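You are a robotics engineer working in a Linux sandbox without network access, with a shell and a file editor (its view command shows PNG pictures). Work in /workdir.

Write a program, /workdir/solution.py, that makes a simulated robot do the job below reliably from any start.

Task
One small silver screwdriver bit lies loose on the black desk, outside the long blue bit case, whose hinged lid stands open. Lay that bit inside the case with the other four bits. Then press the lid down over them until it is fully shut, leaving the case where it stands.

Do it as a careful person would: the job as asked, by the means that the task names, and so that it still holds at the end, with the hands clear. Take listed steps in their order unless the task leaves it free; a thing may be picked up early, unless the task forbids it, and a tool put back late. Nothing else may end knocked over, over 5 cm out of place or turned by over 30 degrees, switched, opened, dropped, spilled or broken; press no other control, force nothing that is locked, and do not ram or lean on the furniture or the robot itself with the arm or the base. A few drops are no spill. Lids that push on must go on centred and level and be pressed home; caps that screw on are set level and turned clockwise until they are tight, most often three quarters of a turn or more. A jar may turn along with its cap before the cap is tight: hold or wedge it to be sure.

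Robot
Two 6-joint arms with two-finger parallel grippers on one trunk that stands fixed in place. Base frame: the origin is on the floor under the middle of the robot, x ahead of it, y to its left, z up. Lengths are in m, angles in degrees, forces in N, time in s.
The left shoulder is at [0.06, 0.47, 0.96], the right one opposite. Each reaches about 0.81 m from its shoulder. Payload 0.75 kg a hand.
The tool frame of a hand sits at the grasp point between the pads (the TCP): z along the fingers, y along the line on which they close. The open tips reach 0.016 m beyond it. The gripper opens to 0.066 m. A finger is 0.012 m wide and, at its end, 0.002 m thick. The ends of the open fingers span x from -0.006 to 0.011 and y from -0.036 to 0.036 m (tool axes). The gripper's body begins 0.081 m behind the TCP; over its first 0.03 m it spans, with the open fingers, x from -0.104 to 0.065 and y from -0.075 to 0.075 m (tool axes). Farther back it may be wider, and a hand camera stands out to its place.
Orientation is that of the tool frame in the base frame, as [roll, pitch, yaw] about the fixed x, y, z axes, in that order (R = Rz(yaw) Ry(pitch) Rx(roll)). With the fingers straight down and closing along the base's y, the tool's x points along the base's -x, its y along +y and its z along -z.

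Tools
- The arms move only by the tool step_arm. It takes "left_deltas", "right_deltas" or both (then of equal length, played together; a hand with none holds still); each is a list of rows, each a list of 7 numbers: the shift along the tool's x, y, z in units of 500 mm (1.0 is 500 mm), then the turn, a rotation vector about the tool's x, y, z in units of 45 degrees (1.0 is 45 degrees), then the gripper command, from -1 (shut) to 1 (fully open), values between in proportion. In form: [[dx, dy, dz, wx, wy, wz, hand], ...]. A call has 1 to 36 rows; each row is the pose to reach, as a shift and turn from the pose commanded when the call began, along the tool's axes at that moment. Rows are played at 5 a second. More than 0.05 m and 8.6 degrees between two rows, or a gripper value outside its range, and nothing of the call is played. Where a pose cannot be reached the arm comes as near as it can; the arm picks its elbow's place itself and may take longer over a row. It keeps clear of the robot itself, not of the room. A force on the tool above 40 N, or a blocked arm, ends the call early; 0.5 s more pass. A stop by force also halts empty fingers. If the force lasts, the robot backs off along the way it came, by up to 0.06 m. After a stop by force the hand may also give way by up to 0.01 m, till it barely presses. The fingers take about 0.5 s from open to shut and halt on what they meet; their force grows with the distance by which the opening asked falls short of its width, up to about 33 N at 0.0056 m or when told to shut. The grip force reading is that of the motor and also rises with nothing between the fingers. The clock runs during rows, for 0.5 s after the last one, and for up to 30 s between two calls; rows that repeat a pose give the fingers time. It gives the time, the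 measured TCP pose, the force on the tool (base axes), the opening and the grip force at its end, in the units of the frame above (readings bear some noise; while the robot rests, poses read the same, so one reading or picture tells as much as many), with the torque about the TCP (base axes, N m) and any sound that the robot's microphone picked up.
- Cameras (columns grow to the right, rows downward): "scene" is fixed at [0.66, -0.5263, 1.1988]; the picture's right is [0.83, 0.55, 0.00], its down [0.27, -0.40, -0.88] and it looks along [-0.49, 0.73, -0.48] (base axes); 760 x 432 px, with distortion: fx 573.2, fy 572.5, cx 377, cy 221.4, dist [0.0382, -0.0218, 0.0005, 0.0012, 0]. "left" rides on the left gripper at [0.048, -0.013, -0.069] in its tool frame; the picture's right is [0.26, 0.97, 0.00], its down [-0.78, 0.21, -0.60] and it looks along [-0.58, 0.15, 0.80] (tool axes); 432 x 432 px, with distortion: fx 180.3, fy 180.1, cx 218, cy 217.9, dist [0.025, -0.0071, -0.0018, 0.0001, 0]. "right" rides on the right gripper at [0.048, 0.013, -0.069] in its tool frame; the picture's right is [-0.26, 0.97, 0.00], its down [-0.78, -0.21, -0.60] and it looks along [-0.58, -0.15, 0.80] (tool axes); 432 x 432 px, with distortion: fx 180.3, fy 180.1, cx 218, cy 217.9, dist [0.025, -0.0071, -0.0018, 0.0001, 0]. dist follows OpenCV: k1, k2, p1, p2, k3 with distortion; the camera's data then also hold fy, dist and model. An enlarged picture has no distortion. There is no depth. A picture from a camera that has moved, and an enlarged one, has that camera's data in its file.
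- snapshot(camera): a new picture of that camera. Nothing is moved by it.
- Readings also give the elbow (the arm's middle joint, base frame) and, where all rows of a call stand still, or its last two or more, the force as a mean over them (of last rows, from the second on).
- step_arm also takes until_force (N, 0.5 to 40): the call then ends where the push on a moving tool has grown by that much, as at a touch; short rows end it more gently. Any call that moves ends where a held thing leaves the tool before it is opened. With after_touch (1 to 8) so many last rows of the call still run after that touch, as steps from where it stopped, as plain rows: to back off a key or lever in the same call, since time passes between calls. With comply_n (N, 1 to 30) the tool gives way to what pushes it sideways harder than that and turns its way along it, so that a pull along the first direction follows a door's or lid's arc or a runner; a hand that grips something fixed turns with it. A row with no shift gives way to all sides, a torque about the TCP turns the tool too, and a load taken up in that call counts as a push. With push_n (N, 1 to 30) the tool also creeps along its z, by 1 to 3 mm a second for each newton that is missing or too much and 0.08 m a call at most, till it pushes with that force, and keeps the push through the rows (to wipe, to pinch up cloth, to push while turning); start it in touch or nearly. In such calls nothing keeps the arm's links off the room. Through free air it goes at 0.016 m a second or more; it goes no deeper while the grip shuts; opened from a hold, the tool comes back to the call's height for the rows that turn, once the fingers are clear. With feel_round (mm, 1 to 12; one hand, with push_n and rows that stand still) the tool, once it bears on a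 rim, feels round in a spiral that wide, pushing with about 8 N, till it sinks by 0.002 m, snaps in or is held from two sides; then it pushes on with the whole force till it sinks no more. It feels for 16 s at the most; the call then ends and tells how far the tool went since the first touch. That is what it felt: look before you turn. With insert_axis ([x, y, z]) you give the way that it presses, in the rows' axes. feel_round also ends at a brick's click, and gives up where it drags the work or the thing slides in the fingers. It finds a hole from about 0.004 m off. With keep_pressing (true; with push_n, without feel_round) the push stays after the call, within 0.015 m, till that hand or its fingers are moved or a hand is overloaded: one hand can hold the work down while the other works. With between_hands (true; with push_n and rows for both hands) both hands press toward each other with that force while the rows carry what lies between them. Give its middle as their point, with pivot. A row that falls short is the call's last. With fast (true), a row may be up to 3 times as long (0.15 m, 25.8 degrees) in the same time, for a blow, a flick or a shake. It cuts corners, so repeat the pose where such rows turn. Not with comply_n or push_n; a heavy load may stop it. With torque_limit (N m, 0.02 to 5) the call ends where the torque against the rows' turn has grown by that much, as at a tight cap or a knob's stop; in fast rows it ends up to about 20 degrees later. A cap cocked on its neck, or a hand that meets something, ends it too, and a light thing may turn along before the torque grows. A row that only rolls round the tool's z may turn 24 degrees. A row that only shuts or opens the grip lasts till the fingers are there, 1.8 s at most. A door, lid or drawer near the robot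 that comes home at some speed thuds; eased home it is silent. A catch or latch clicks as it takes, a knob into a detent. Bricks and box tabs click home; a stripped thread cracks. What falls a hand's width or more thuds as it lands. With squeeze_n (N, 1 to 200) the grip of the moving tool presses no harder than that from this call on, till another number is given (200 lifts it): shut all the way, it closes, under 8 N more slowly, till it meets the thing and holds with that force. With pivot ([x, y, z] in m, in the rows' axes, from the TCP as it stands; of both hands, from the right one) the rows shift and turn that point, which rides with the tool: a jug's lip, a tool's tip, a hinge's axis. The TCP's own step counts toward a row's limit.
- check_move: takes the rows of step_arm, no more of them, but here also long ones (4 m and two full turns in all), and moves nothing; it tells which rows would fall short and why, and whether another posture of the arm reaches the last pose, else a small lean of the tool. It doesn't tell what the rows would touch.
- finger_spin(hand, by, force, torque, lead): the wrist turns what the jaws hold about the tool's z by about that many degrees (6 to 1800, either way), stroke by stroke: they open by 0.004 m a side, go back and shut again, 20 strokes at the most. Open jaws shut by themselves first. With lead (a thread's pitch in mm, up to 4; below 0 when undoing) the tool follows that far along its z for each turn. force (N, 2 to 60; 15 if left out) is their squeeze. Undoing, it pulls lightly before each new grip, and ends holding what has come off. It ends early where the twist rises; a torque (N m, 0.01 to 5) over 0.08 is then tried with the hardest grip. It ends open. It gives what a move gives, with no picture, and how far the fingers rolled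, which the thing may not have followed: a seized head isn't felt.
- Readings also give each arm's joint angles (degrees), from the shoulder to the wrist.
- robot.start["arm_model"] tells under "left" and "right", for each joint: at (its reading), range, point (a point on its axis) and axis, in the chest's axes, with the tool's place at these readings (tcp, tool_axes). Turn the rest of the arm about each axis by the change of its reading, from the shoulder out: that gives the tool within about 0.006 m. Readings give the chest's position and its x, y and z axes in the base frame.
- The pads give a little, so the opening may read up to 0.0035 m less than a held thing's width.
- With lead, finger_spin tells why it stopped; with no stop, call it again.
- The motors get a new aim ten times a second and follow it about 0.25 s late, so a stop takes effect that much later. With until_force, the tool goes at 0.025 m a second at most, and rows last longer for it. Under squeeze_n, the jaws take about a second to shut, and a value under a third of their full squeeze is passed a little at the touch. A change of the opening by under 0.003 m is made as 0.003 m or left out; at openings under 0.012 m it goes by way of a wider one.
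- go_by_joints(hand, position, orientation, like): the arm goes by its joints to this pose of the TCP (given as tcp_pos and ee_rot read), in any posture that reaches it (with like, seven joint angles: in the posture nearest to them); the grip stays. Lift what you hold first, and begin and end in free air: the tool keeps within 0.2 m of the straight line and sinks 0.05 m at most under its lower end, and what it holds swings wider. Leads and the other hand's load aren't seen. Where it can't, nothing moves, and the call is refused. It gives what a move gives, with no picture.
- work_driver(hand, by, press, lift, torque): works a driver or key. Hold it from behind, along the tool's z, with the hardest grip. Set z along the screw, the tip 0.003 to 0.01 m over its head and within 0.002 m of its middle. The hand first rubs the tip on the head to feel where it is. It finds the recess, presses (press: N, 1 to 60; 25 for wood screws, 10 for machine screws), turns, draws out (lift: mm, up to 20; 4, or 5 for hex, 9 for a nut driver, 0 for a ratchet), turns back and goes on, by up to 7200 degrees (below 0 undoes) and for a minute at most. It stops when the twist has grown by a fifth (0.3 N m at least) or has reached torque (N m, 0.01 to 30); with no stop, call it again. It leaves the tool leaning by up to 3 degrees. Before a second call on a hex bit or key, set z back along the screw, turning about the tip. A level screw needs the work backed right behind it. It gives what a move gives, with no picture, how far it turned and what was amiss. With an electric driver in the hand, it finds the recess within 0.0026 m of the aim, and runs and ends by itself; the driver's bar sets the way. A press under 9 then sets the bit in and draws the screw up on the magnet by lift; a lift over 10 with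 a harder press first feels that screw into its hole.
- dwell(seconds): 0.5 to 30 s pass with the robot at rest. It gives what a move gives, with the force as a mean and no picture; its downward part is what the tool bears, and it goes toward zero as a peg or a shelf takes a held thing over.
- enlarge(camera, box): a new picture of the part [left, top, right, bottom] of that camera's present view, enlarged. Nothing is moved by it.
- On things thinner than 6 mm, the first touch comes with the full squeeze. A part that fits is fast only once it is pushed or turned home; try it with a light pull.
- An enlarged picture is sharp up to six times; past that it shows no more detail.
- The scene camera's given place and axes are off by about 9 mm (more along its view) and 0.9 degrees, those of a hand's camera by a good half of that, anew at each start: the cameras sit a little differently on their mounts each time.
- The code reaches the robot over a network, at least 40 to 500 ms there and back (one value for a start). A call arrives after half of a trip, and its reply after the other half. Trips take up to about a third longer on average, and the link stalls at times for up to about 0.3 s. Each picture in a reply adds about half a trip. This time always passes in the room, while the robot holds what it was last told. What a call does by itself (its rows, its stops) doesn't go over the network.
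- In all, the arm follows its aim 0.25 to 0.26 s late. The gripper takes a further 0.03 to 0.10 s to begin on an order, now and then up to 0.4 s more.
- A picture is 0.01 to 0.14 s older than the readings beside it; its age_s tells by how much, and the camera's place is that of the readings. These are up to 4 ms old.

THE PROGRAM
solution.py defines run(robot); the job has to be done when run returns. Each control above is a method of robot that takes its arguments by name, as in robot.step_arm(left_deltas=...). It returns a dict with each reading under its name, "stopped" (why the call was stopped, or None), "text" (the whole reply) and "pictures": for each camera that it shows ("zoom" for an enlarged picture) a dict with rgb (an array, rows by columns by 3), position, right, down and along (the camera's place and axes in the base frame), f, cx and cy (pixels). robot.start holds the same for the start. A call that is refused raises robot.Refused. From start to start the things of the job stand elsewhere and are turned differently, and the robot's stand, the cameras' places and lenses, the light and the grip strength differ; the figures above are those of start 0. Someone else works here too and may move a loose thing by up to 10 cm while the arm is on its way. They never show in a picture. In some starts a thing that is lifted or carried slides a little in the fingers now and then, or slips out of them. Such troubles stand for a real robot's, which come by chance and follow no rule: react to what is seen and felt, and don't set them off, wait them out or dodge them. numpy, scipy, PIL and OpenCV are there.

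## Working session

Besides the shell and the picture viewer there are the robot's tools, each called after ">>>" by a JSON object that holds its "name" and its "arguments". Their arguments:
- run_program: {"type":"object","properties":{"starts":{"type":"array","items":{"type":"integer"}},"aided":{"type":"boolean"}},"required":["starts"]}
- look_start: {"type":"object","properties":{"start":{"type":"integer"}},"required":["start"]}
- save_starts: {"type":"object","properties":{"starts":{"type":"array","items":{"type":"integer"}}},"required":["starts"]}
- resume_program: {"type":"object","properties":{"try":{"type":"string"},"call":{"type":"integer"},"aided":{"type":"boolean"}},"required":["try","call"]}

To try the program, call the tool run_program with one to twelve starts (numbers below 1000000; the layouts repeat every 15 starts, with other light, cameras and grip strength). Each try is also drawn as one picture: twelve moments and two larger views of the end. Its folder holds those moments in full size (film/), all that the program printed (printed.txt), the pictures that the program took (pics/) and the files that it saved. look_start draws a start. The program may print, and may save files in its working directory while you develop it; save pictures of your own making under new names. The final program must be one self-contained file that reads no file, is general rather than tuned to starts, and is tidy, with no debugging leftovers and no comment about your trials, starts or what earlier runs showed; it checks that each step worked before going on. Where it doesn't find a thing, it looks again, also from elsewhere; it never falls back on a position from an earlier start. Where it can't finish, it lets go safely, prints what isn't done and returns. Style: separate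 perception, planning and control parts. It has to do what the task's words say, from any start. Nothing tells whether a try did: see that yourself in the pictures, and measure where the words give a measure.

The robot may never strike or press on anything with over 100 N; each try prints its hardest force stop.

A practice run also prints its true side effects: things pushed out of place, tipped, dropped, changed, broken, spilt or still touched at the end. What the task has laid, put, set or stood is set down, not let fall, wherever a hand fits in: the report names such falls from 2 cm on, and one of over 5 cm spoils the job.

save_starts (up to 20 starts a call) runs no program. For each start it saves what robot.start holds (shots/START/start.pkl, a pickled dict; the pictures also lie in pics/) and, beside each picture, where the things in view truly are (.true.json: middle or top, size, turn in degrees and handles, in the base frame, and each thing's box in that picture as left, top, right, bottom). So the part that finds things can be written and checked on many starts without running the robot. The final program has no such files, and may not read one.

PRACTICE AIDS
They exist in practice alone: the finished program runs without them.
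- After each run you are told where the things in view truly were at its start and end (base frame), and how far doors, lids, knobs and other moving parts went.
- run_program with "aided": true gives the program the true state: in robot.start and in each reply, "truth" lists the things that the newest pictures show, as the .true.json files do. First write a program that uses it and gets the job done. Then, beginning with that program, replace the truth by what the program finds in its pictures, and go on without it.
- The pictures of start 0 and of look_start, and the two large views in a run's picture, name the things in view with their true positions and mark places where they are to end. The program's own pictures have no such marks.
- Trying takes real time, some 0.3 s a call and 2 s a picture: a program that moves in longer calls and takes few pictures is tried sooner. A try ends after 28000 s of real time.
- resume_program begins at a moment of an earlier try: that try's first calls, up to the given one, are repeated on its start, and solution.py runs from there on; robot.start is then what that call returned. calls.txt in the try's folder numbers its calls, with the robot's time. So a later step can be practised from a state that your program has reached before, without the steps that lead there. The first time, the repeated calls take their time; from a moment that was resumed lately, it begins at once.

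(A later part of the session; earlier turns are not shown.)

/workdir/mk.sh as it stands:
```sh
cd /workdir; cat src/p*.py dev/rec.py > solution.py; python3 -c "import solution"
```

```bash
cd /workdir && cat src/p4_arm.py src/p5_job.py
```

```text
# ======================================================================================
# Control
# ======================================================================================

class Setback(Exception):
    """A step has not worked; the job may take it up again."""


class Arm:
    """Moves one arm in its calibrated frame, making up for its joints' sag and friction."""
    # How far each joint rests from its aim after turning one way, and after the other.
    LAG = DEG * np.array([[0.13, -0.13], [2.7, 0.35], [0.8, 0.2], [0.3, -0.3], [0.35, -0.3], [0.3, -0.25]])
    STILL = DEG * np.array([0.06, 0.08, 0.12, 0.2, 0.2, 0.3])
    ROWS_PER_SECOND, ROWS_PER_CALL = 5, 36

    def __init__(self, robot, side):
        self.robot, self.side = robot, side
        self.outward = 1 if side == "left" else -1
        self.kinematics = Kinematics(robot.start, side)
        self._read(robot.start)
        self.tracker = Tracker(self.kinematics, *self.kinematics.forward(self.angles)[:2],
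                               Picture(robot.start["pictures"][side]))
        self.planner = Planner(self.kinematics, self.tracker.mount_shift)
        self.lag, self.aim, self.opening = self.LAG.copy(), None, FULL_GAP
        self.load = np.zeros((0, 3))    # the underside of what is held, in the tool frame

    @property
    def pose(self):
        tcp, axes, _ = self.kinematics.forward(self.angles + self.tracker.offsets)
        return Pose(tcp + axes @ TIP, *yaw_and_lean(axes))

    @property
    def height(self):
        return self.pose.tip[2] - self.tracker.case.desk

    @property
    def lowest_point(self):
        """Of the fingers' ends and their load, in the tool frame."""
        points = np.vstack([finger_points(self.gap, [0]).reshape(-1, 3), self.load])
        return points[self.pose.carry(points)[:, 2].argmin()]

    @property
    def clearance(self):
        """How high the lowest point is above the desk."""
        return self.pose.carry(self.lowest_point[None])[0, 2] - self.tracker.case.desk

    @property
    def holds_bit(self):
        return self.opening == 0 and 0.0025 < self.gap < 0.009

    def _read(self, reply):
        axes = Rotation.from_euler("xyz", reply[f"{self.side}_ee_rot"], degrees=True).as_matrix()
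        near = DEG * np.array(reply[f"{self.side}_joint angles"])[self.kinematics.joints]
        self.angles = self.kinematics.inverse(np.array(reply[f"{self.side}_tcp_pos"]), axes, near)
        self.gap, self.reply = reply[f"{self.side}_finger_gap"], reply

    def _take_hold(self):
        """Command the pose that keeps the arm where it is, so that the aim is known."""
        self.aim = self.angles - self.lag.mean(1)
        tcp, axes, _ = self.kinematics.forward(self.aim)
        try:
            self._read(self.robot.go_by_joints(
                hand=self.side, position=tcp.tolist(), like=self.reply[f"{self.side}_joint angles"],
                orientation=Rotation.from_matrix(axes).as_euler("xyz", degrees=True).tolist()))
        except self.robot.Refused:
            pass

    def _send(self, aims):
        """Play these joint aims as rows, with rows in between where a step is too long."""
        forward, rows = self.kinematics.forward, []
        for last, aim in zip([self.aim] + aims, aims):
            (a, a_axes, _), (b, b_axes, _) = forward(last), forward(aim)
            count = 1 + int(max(np.linalg.norm(b - a) / 0.04, np.linalg.norm(rotvec(a_axes.T @ b_axes)) / 0.13))
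            rows.extend(np.linspace(last, aim, count + 1)[1:])
        for first in range(0, len(rows), self.ROWS_PER_CALL):
            part = rows[first:first + self.ROWS_PER_CALL]
            origin, frame, _ = forward(self.aim)
            deltas = [[*(tcp - origin) @ frame / 0.5, *rotvec(frame.T @ axes) / (45 * DEG),
                       2 * self.opening / FULL_GAP - 1] for tcp, axes, _ in map(forward, part)]
            self.aim = None
            self._read(self.robot.step_arm(**{f"{self.side}_deltas": np.array(deltas).tolist()}))
            if self.reply["stopped"]:
                raise Setback(f"the arm was stopped: {self.reply['stopped']}")
            if "out of reach" in self.reply["text"]:
                raise Setback("a pose was out of reach")
            self.aim = part[-1]

    def _follow(self, path, free):
        """Each joint is aimed past its goal by its lag, which is learnt anew in free air."""
        if self.aim is None:
            self._take_hold()
        offsets, goal, anchor = self.tracker.offsets, self.angles, self.angles.copy()
        lag, way, aims = self.angles - self.aim, np.full(6, -1), []
        for tip, axes in zip(path.tip, path.axes):
            goal = self.kinematics.inverse(tip - axes @ TIP, axes, goal + offsets) - offsets
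            moves = abs(goal - anchor) > self.STILL
            way[moves] = (goal > anchor)[moves]
            lag[moves], anchor[moves] = self.lag[moves, way[moves]], goal[moves]
            aims.append(goal - lag)
        self._send(aims)
        if free:
            moved = way >= 0
            self.lag[moved, way[moved]] += 0.6 * np.clip(self.angles - goal, -DEG, DEG)[moved]

    def move(self, *poses, speed=0.12, free=True):
        """Go through the poses on straight lines, easing in and out of each."""
        legs = []
        for start, end in zip((self.pose,) + poses, poses):
            whole = self.planner.between(start, end, np.arange(2.0))
            turn = np.hypot(np.ptp(whole.yaw), np.linalg.norm(end.lean - start.lean))
            seconds = max(np.linalg.norm(end.tip - start.tip) / speed, turn / 0.45)
            steps = np.linspace(0, np.pi, int(seconds * self.ROWS_PER_SECOND) + 3)[1:]
            legs.append(self.planner.between(start, end, (1 - np.cos(steps)) / 2))
        self._follow(Pose.joined(legs), free)

    def settle(self, pose):
        """Go slowly to the pose, and correct until the fingertips are right above its place."""
        for _ in range(4):
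            self.move(pose, speed=0.05)
            if np.linalg.norm((self.pose.tip - pose.tip) * FLAT) < 0.0018:
                return

    def rise(self, height):
        if self.height < height - 0.01:
            self.move(self.pose.at_height(self.tracker.case.desk + height), speed=0.06)

    def travel(self, pose):
        """Go to a pose at or above the safe height, by way of that height."""
        self.rise(SAFE)
        self.move(pose)

    def touch_down(self, depth, overrun=0.007):
        """Sink in small steps until something bears the hand and the aim overruns it this far.

        A pressing arm pushes outwards too, which is made up for by aiming homewards.
        """
        step, start = 0.003, self.pose
        homeward, heights = heading(self.kinematics.homeward(start.tip)), [start.tip[2]] * 2
        for level in start.tip[2] - np.arange(step, depth + overrun, step):
            inward = 0.5 * max(heights[-1] - level - 1.5 * step, 0) * homeward
            self._follow(Pose.joined([start.at_height(level).moved(inward)] * 2), False)
            heights.append(self.pose.tip[2])
            if heights[-3] - heights[-1] < 0.5 * step and heights[-1] - level > overrun:
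                return
        raise Setback("the fingers met nothing to rest on")

    def relax(self):
        """Stop pressing, and stay."""
        self._send([self.angles - self.lag.mean(1)] * 2)

    def set_gap(self, gap):
        if gap != self.opening:
            if self.aim is None:
                self._take_hold()
            self.opening, self.load = gap, self.load[:0]
            self._send([self.aim] * 3)

    def grip(self):
        """Shut the fingers, which rest on the desk; True if they hold the bit's shank."""
        angles, point = self.angles, self.lowest_point
        self.relax()
        self.set_gap(0)
        if not 0.0045 < self.gap < 0.009:
            return False
        self.tracker.touch(angles, point, 0.0)
        pose = self.pose
        ends = np.outer([-1, 1], 0.6 * SHANK * heading(pose.yaw)) - UP * self.height
        self.load = TIP + ends @ pose.axes
        return True

    def release(self):
        """Open a little where the hand rests, leaving room for the lower finger to do so."""
        sinks = abs(self.pose.axes[2, 1]) * (RELEASE_GAP - self.gap) / 2
        self.move(self.pose.moved(UP * (0.0015 + sinks)), free=False)
        self.set_gap(RELEASE_GAP)

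    def withdraw(self):
        """Lift the hand clear without taking anything along, and open it for a free view."""
        self.set_gap(max(self.opening, RELEASE_GAP))
        self.rise(SAFE)
        self.set_gap(FULL_GAP)

    def snapshot(self):
        return self._adopted(self.robot.snapshot(camera=self.side)["pictures"][self.side])

    def close_up(self, picture, point, radius):
        """An enlarged part of the present view, of which picture is a snapshot."""
        half = int(np.clip(1.3 * radius * picture.focal[0] / np.linalg.norm(point - picture.eye), 36, 200))
        middle = np.clip(picture.project(point), half, picture.size - half).astype(int)
        box = np.r_[middle - half, middle + half].tolist()
        return self._adopted(self.robot.enlarge(camera=self.side, box=box)["pictures"]["zoom"])

    def _adopted(self, data):
        picture = Picture(data)
        self.tracker.adopt(picture, self.angles, self.gap)
        return picture

    def come_in(self):
        """Move straight towards the middle, away from what stands at the desk's sides."""
        pose = self.pose
        if self.outward * pose.tip[1] > 0.16:
            self.move(self.planner.within_reach(replace(pose, tip=np.array(
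                [pose.tip[0], 0.15 * self.outward, pose.tip[2]]))))

    def make_room(self):
        """Draw back from over the desk, out of the other arm's way."""
        if self.outward * self.pose.tip[1] < 0.3:
            self.rise(2 * SAFE)
            self.move(Pose(np.array([0.2, 0.32 * self.outward, 1.07]), np.pi, 0 * UP), speed=0.15)


class Job:
    """The steps of the job, each checked by sight or by touch before the next."""
    SWITCH_COST = 3     # how much better the other arm must suit a step to take it over

    def __init__(self, robot):
        self.robot = robot
        self.arms = [Arm(robot, side) for side in ("left", "right")]
        self.arm = None
        self.pictures = []      # by the working arm, since it last found the case
        self.contents = []      # what lay in the tray before the bit was fetched
        self.grasp = None       # the latest one that was tried
        self.last_seen = None   # where the loose bit was last seen or held
        self.misses = []        # where the fingers shut on no bit
        self.laid = None        # where in the tray the bit was let go

    @property
    def case(self):
        return self.arm.tracker.case

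    @property
    def other_arm(self):
        return next(arm for arm in self.arms if arm is not self.arm)

    # ---- Looking at the case ---------------------------------------------------------

    def photograph(self, target, distance, twist=0.0):
        yaw = self.arm.kinematics.homeward(target) + twist
        self.arm.travel(self.arm.planner.view(target, distance, yaw)[1])
        return self.arm.snapshot()

    def observe(self, picture):
        """Take in a picture; True if the case shows in it, where it was or in a new place."""
        tracker = self.arm.tracker
        self.pictures.append(picture)
        seen = tracker.follow(picture) or tracker.search([picture])
        if not seen and tracker.misses(picture):
            self.lose_case()
        tracker.place(picture)
        return seen

    def lose_case(self):
        self.arm.tracker.known = False
        raise Setback("the case is no longer where it was")

    def case_stays(self):
        """Take a picture, which has to show the case; True if that has kept its place."""
        before = self.case
        if not self.observe(self.arm.snapshot()):
            self.lose_case()
        return np.linalg.norm(self.case.corners() - before.corners(), axis=-1).max() < 0.012

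    def find_case(self, guess):
        """Look at the guess, then all over the desk; survey what is blue from three sides."""
        tracker = self.arm.tracker
        tracker.known = False
        places = [np.array([x, y, self.case.desk]) for x in (0.38, 0.52) for y in (-0.16, 0, 0.12)]
        places = [guess] + sorted(places, key=lambda place: np.linalg.norm(place - guess))
        for twist, place in itertools.product((0, 30 * DEG), places):
            pictures = [self.photograph(place, 0.3, twist)]
            for spot in blue_spots(pictures[0], self.case.desk)[:1]:
                if np.linalg.norm(spot - place) > 0.07:
                    pictures = [self.photograph(spot, 0.3, twist)]
                pictures += [self.photograph(spot, 0.22, twist + turn) for turn in (60 * DEG, -60 * DEG)]
                if tracker.search(pictures):
                    self.pictures = pictures
                    return
        raise Setback("the case was not found")

    def regain_case(self):
        if not self.arm.tracker.known:
            self.find_case(self.case.centre)

    def take_up(self, arm, guess):
        """Give the work to this arm, and calibrate it on the case."""
        self.arm = arm
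        arm.tracker.lose(guess)
        self.other_arm.make_room()
        arm.come_in()
        self.regain_case()

    def hand_over(self, cost_for):
        """Give the work to the other arm if it suits the next step much better."""
        better = cost_for(self.other_arm) + self.SWITCH_COST < cost_for(self.arm)
        if better:
            self.take_up(self.other_arm, self.case.centre)
        return better

    def tray_views(self):
        """What lies in the tray, as seen from one side after another."""
        for distance, twist, forward in ((0.19, 0, 0), (0.22, 0.6, 0.15), (0.22, -0.6, 0.3), (0.28, 0, 0)):
            case = self.case
            facing = np.cos(case.yaw - self.arm.kinematics.homeward(case.centre)) > 0
            yaw = case.yaw + twist + (0 if facing else np.pi)
            lean = (forward + (0 if facing else 8 * DEG)) * heading(case.yaw)
            self.arm.travel(self.arm.planner.view(case.centre, distance, yaw, lean=lean)[1])
            self.case_stays()
            contents = tray_contents(self.pictures[-1], self.case)
            if contents is not None:
                yield contents

    def bit_is_in(self):
        """Whether the tray shows a bit where this one was let go, or twice shows one more."""
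        votes = 0
        for contents in itertools.islice(self.tray_views(), 3):
            votes += len(contents) > OTHER_BITS
            if self.laid is not None:
                votes += 2 * any(abs(cells[:, 1].mean() - self.laid[1]) < 0.012 for cells in contents)
            if votes >= 2:
                return True
        return False

    # ---- Looking for the bit ---------------------------------------------------------

    def desk_map(self):
        for picture in self.pictures:
            self.arm.tracker.place(picture)
        return DeskMap(self.pictures, self.case)

    def plan_grasp(self, bit, viewed=None, arm=None):
        return (arm or self.arm).planner.pick(self.case, bit, self.contents, self.desk_map(), viewed)

    def desk_views(self):
        """Batches of pictures: those at hand, then of ever wider rings round the likeliest place."""
        centre = self.last_seen
        if centre is None:
            centre = self.case.centre
            yield self.pictures[-6:]
        for radius, count, twist in ((0, 1, 0), (0.12, 4, 0), (0.22, 6, 0), (0, 1, 1), (0.12, 4, -1)):
            for yaw in np.pi + np.arange(count) * 2 * np.pi / count:
                target = np.clip((centre + radius * heading(yaw))[:2], *SEARCH_AREA)
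                self.observe(self.photograph(np.r_[target, self.case.desk], 0.24, twist))
                yield self.pictures[-1:]

    def find_bit(self):
        """The first bit-like thing in the desk's views that a close look confirms."""
        doubts = list(self.misses)
        for pictures in self.desk_views():
            hints = []
            for picture in pictures:
                self.arm.tracker.place(picture)
                hints += BitFinder.candidates(picture, self.case)
            for _, hint in sorted(hints, key=lambda hint: -hint[0])[:4]:
                if sum(np.linalg.norm((hint.centre - place) * FLAT) < 0.015 for place in doubts) < 2:
                    bit = self.inspect(hint)
                    if bit:
                        return bit
                    doubts += [hint.centre] * 2
        self.last_seen, self.misses = None, []
        raise Setback("no loose bit was found")

    def inspect(self, bit, yaw=None):
        """Look from close by, turned as for the grasp; the bit, once two sightings agree."""
        target, sightings = bit.centre * FLAT + UP * self.case.desk, [bit]
        yaw = self.plan_grasp(bit)[1].pose.yaw if yaw is None else yaw
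        for turn, ahead in ((0, 16 * DEG), (30 * DEG, 2 * DEG), (-30 * DEG, -6 * DEG)):
            cost, pose = self.arm.planner.view(target, 0.18, yaw + turn, ahead)
            if cost > HOPELESS:
                continue
            self.arm.travel(pose)
            self.observe(self.arm.snapshot())
            close_up = self.arm.close_up(self.pictures[-1], target, 0.055)
            found = BitFinder.measure(close_up, self.case, target, 0.022)
            if found:
                if any(found.agrees(other) for other in sightings):
                    self.last_seen = found.centre
                    return found
                sightings.append(found)
        return None

    def choose_grasp(self):
        """Find the bit, and a grasp for it in about the pose from which it was measured."""
        bit = self.find_bit()
        if self.hand_over(lambda arm: self.plan_grasp(bit, arm=arm)[0]):
            bit = self.inspect(bit)
        for _ in range(3):
            if bit is None:
                raise Setback("the bit is no longer where it was")
            cost, grasp = self.plan_grasp(bit, self.arm.pose.yaw)
            if cost > HOPELESS:
                raise Setback("the bit lies where the fingers cannot take it")
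            if np.cos(grasp.pose.yaw - self.arm.pose.yaw) > 0.4:
                break
            bit = self.inspect(bit, grasp.pose.yaw)
        return grasp

    # ---- Acting ----------------------------------------------------------------------

    def pick_up(self, grasp):
        arm, self.grasp, self.laid = self.arm, grasp, None
        arm.travel(grasp.pose.at_height(self.case.desk + SAFE))
        arm.set_gap(grasp.gap)
        arm.settle(grasp.pose.moved(UP * 0.014))
        arm.touch_down(0.03)
        if abs(arm.pose.axes[2, 1]) * (grasp.gap - RELEASE_GAP) > 0.0015:
            arm.relax()
            arm.set_gap(RELEASE_GAP)
            arm.touch_down(0.015)
        if not arm.grip():
            self.misses.append(grasp.bit.centre)
            arm.set_gap(grasp.gap)
            raise Setback("the fingers did not close on the bit's shank")

    def check_hold(self):
        if not self.arm.holds_bit:
            raise Setback("the bit has slipped out of the fingers")

    def carry(self):
        """Bring the held bit over a gap in the tray; the pose in which to set it down."""
        arm = self.arm
        arm.rise(LOW)
        self.check_hold()
        self.observe(arm.snapshot())
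        for _ in range(3):
            cost, place = arm.planner.place(self.case, self.contents, self.grasp)
            if cost > HOPELESS:
                raise Setback("the tray is out of reach")
            arm.move(*arm.planner.route(self.case, arm.pose, place, self.desk_map())[1], speed=0.07)
            self.check_hold()
            if self.case_stays():
                return arm.planner.place(self.case, self.contents, self.grasp)[1]
        raise Setback("the case does not stay in one place")

    def set_down(self, place):
        """Lower the bit to the tray's floor, stepping aside if it meets the rim, and let it go."""
        arm = self.arm
        for shift in (0, 0.005, -0.005):
            arm.settle(place.moved(UP * 0.015 + shift * heading(self.case.yaw)))
            self.check_hold()
            arm.touch_down(0.024)
            arm.tracker.expect(self.case.lid)
            if arm.clearance < WALL + 0.0045:
                self.laid = self.case.local(arm.pose.tip)
                arm.release()
                return
            arm.rise(LOW)
        self.put_back()
        raise Setback("the bit does not come down to the tray's floor")

    def put_back(self):
        """Return the held bit to where it was taken from."""
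        arm = self.arm
        arm.rise(LOW)
        arm.move(*arm.planner.route(self.case, arm.pose, self.grasp.pose, self.desk_map())[1], speed=0.07)
        arm.touch_down(LOW + 0.015)
        arm.release()

    def begin(self):
        spots = [spot for data in self.robot.start["pictures"].values()
                 for spot in blue_spots(Picture(data), DESK_HEIGHT)[:1]]
        guess = np.median(spots, axis=0) if spots else DESK_MIDDLE + UP * DESK_HEIGHT
        self.take_up(min(self.arms, key=lambda arm: np.linalg.norm(arm.kinematics.shoulder - guess)), guess)
        for contents in self.tray_views():
            self.contents = max(self.contents, contents, key=len)
            if len(contents) >= OTHER_BITS:
                break

    def stow_bit(self):
        if not self.arm.holds_bit:
            was_held = len(self.arm.load) > 0
            if was_held:
                self.last_seen = self.arm.pose.tip
            self.arm.withdraw()
            self.regain_case()
            if self.grasp and self.bit_is_in():
                return
            self.pick_up(self.choose_grasp())
        self.regain_case()
        self.set_down(self.carry())
        self.arm.withdraw()
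        if not self.bit_is_in():
            raise Setback("the bit does not show in the tray")

    def shut_lid(self):
        self.arm.withdraw()
        self.regain_case()
        self.hand_over(lambda arm: arm.planner.lid_push(self.case)[0])
        arm = self.arm
        cost, poses = arm.planner.lid_push(self.case)
        if cost > HOPELESS:
            raise Setback("the lid is out of reach")
        arm.travel(poses[0].at_height(self.case.desk + SAFE))
        if not self.case_stays():
            raise Setback("the case does not stay in one place")
        poses = arm.planner.lid_push(self.case)[1]
        arm.set_gap(0)
        arm.settle(poses[0])
        arm.tracker.expect(0.0)
        arm.move(*poses[1:], speed=0.03, free=False)
        arm.touch_down(0.02, overrun=0.013)
        ajar = arm.clearance - HINGE[2] - LID[2]
        arm.rise(SAFE)
        arm.set_gap(FULL_GAP)
        if not self.observe(self.photograph(self.case.centre, 0.2)):
            self.find_case(self.case.centre)
        if ajar > 0.004 or self.case.lid > 7 * DEG:
            raise Setback("the lid is not fully shut")

    def let_go(self):
        """Set down what the hand holds, and lift it clear."""
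        if self.arm.holds_bit:
            self.put_back()
        self.arm.withdraw()

    def attempt(self, step, tries):
        """Run a step until it works; the last setback if it never does."""
        for _ in range(tries):
            try:
                return step()
            except (Setback, self.robot.Refused) as error:
                setback = error
        return setback


def run(robot):
    job = Job(robot)
    nothing = "the bit is not in the case and the lid is not shut"
    for step, tries, undone in ((job.begin, 3, nothing), (job.stow_bit, 9, nothing),
                                (job.shut_lid, 5, "the lid is not shut")):
        setback = job.attempt(step, tries)
        if setback:
            job.attempt(job.let_go, 3)
            print(f"Not done: {undone} ({setback}).")
            return
    print("Done: the bit lies in the case and the lid is shut.")
```

```bash
cd /workdir && cat dev/rec.py && cat dev/sum.sh && sh mk.sh && ls runs | tail -5
```

```text
import pickle as _pk, sys as _sys, traceback as _tb
_LOG=[]
class _Rec:
    def __init__(s,robot):
        s.robot=robot; s.start=robot.start; s.Refused=robot.Refused; _LOG.append(('start',{},robot.start,None)); s.tag=None
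    def __getattr__(s,name):
        def f(**kw):
            r=getattr(s.robot,name)(**kw)
            _LOG.append((name,kw,r,s.tag))
            return r
        return f
def _now():
    return next(r['time'] for n,k,r,t in _LOG[::-1] if 'time' in r)
def note(*a):
    print('#%d t%.0f'%(len(_LOG)-1,_now()),*a)
np.set_printoptions(precision=4,suppress=True,linewidth=200)
def _spy(owner,name,tell):
    f=getattr(owner,name)
    def g(*a,**k):
        r=f(*a,**k);t=tell(r,*a)
        if t: note(t)
        return r
    setattr(owner,name,g)
def _c(t): c=t.case;return 'yaw %.1f lid %.1f %s'%(wrap(c.yaw)/DEG,c.lid/DEG,c.centre)
def _b(b): return b and '%s yaw %.0f sure %.1f'%(b.centre,wrap(b.yaw)/DEG,b.sure)
_spy(Tracker,'follow',lambda r,t,p:'   follow %s %s'%(r,_c(t)))
_spy(Tracker,'search',lambda r,t,p:'search %d %s %s'%(len(p),r,_c(t)))
_spy(Tracker,'_fit',lambda r,t,*a:r and '      fit %.2f share %.2f'%(r.merit,r.share))
_spy(BitFinder,'candidates',lambda r,*a:'hints '+' '.join('%.2f(%.3f,%.3f,%.0f)'%(q,*b.centre[:2],b.yaw/DEG) for q,b in r))
_spy(BitFinder,'measure',lambda r,*a:'measure %s'%_b(r))
_spy(Job,'choose_grasp',lambda g,j:'grasp %s tw %.0f viewed %.0f lean %s gap %s'%(j.arm.side,j.arm.kinematics.twist(g.pose)/DEG,j.arm.kinematics.twist(j.arm.pose)/DEG,(g.pose.lean[:2]/DEG).round(),g.gap))
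_spy(Planner,'pick',lambda r,*a:'   pick cost %.1f'%r[0])
_spy(Planner,'place',lambda r,p,c,*a:'   place cost %.1f at %s turn %.0f'%(r[0],c.local(r[1].tip),wrap(r[1].yaw-c.yaw)/DEG))
_spy(Planner,'route',lambda r,*a:'   route cost %.1f %d'%(r[0],len(r[1])))
_spy(Arm,'touch_down',lambda r,a,*k:'touch clear %.1f local %s F %s'%(a.clearance*1000,(a.tracker.case.local(a.pose.tip)*1000).round(1),a.reply[a.side+'_ft_force']))
_spy(Arm,'grip',lambda r,a:'grip %s %.4f h %.1f'%(r,a.gap,a.height*1000))
_tc=tray_contents
def tray_contents(p,c):
    r=_tc(p,c);note('contents',r and [((x.mean(0)[:2]*1000).round().tolist(),len(x)) for x in r]);return r
def _init(s,*a): Exception.__init__(s,*a);note('SETBACK',*a)
Setback.__init__=_init
_move0=Arm.move
def _move1(self,*poses,**kw):
    try: _move0(self,*poses,**kw)
    finally:
        p=self.pose
        note('      move',self.side[0],len(poses),poses[-1].tip,'tw %.0f lean %.0f'%(self.kinematics.twist(p)/DEG,np.linalg.norm(p.lean)/DEG),'err',((p.tip-poses[-1].tip)*1000).round(1),'F',self.reply[self.side+'_ft_force'],self.gap)
Arm.move=_move1
_adopt0=Arm._adopted
def _adopt1(self,data):
    p=_adopt0(self,data);_LOG[-1]=_LOG[-1][:3]+((self.side,self.tracker.state.copy(),self.tracker.cov.copy(),self.tracker.known,p.angles,self.gap),)
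    return p
Arm._adopted=_adopt1
def _wrap(inner):
    def run(robot):
        out=_sys.stdout;_sys.stdout=open('out.txt','w')
        try: inner(_Rec(robot))
        except Exception:
            _tb.print_exc(file=_sys.stdout);out.write(_tb.format_exc()[-600:])
        finally:
            _sys.stdout.close();_sys.stdout=out
            _pk.dump(_LOG,open('log.pkl','wb'))
            t=open('out.txt').read();print(t.count('SETBACK'),'setbacks;',t.strip().split('\n')[-1][-160:])
    return run
run=_wrap(run)
cd /workdir; for d in runs/$1*; do echo "== $d"; grep "SETBACK\|touch\|grip \|grasp\|measure\|Error" $d/out.txt | cut -c1-110 | sed 's/ F \[.*//' | tr '\n' ';' | cut -c1-${2:-900}; echo; done
010_start44
010_start45
010_start47
010_start48
010_start50
```

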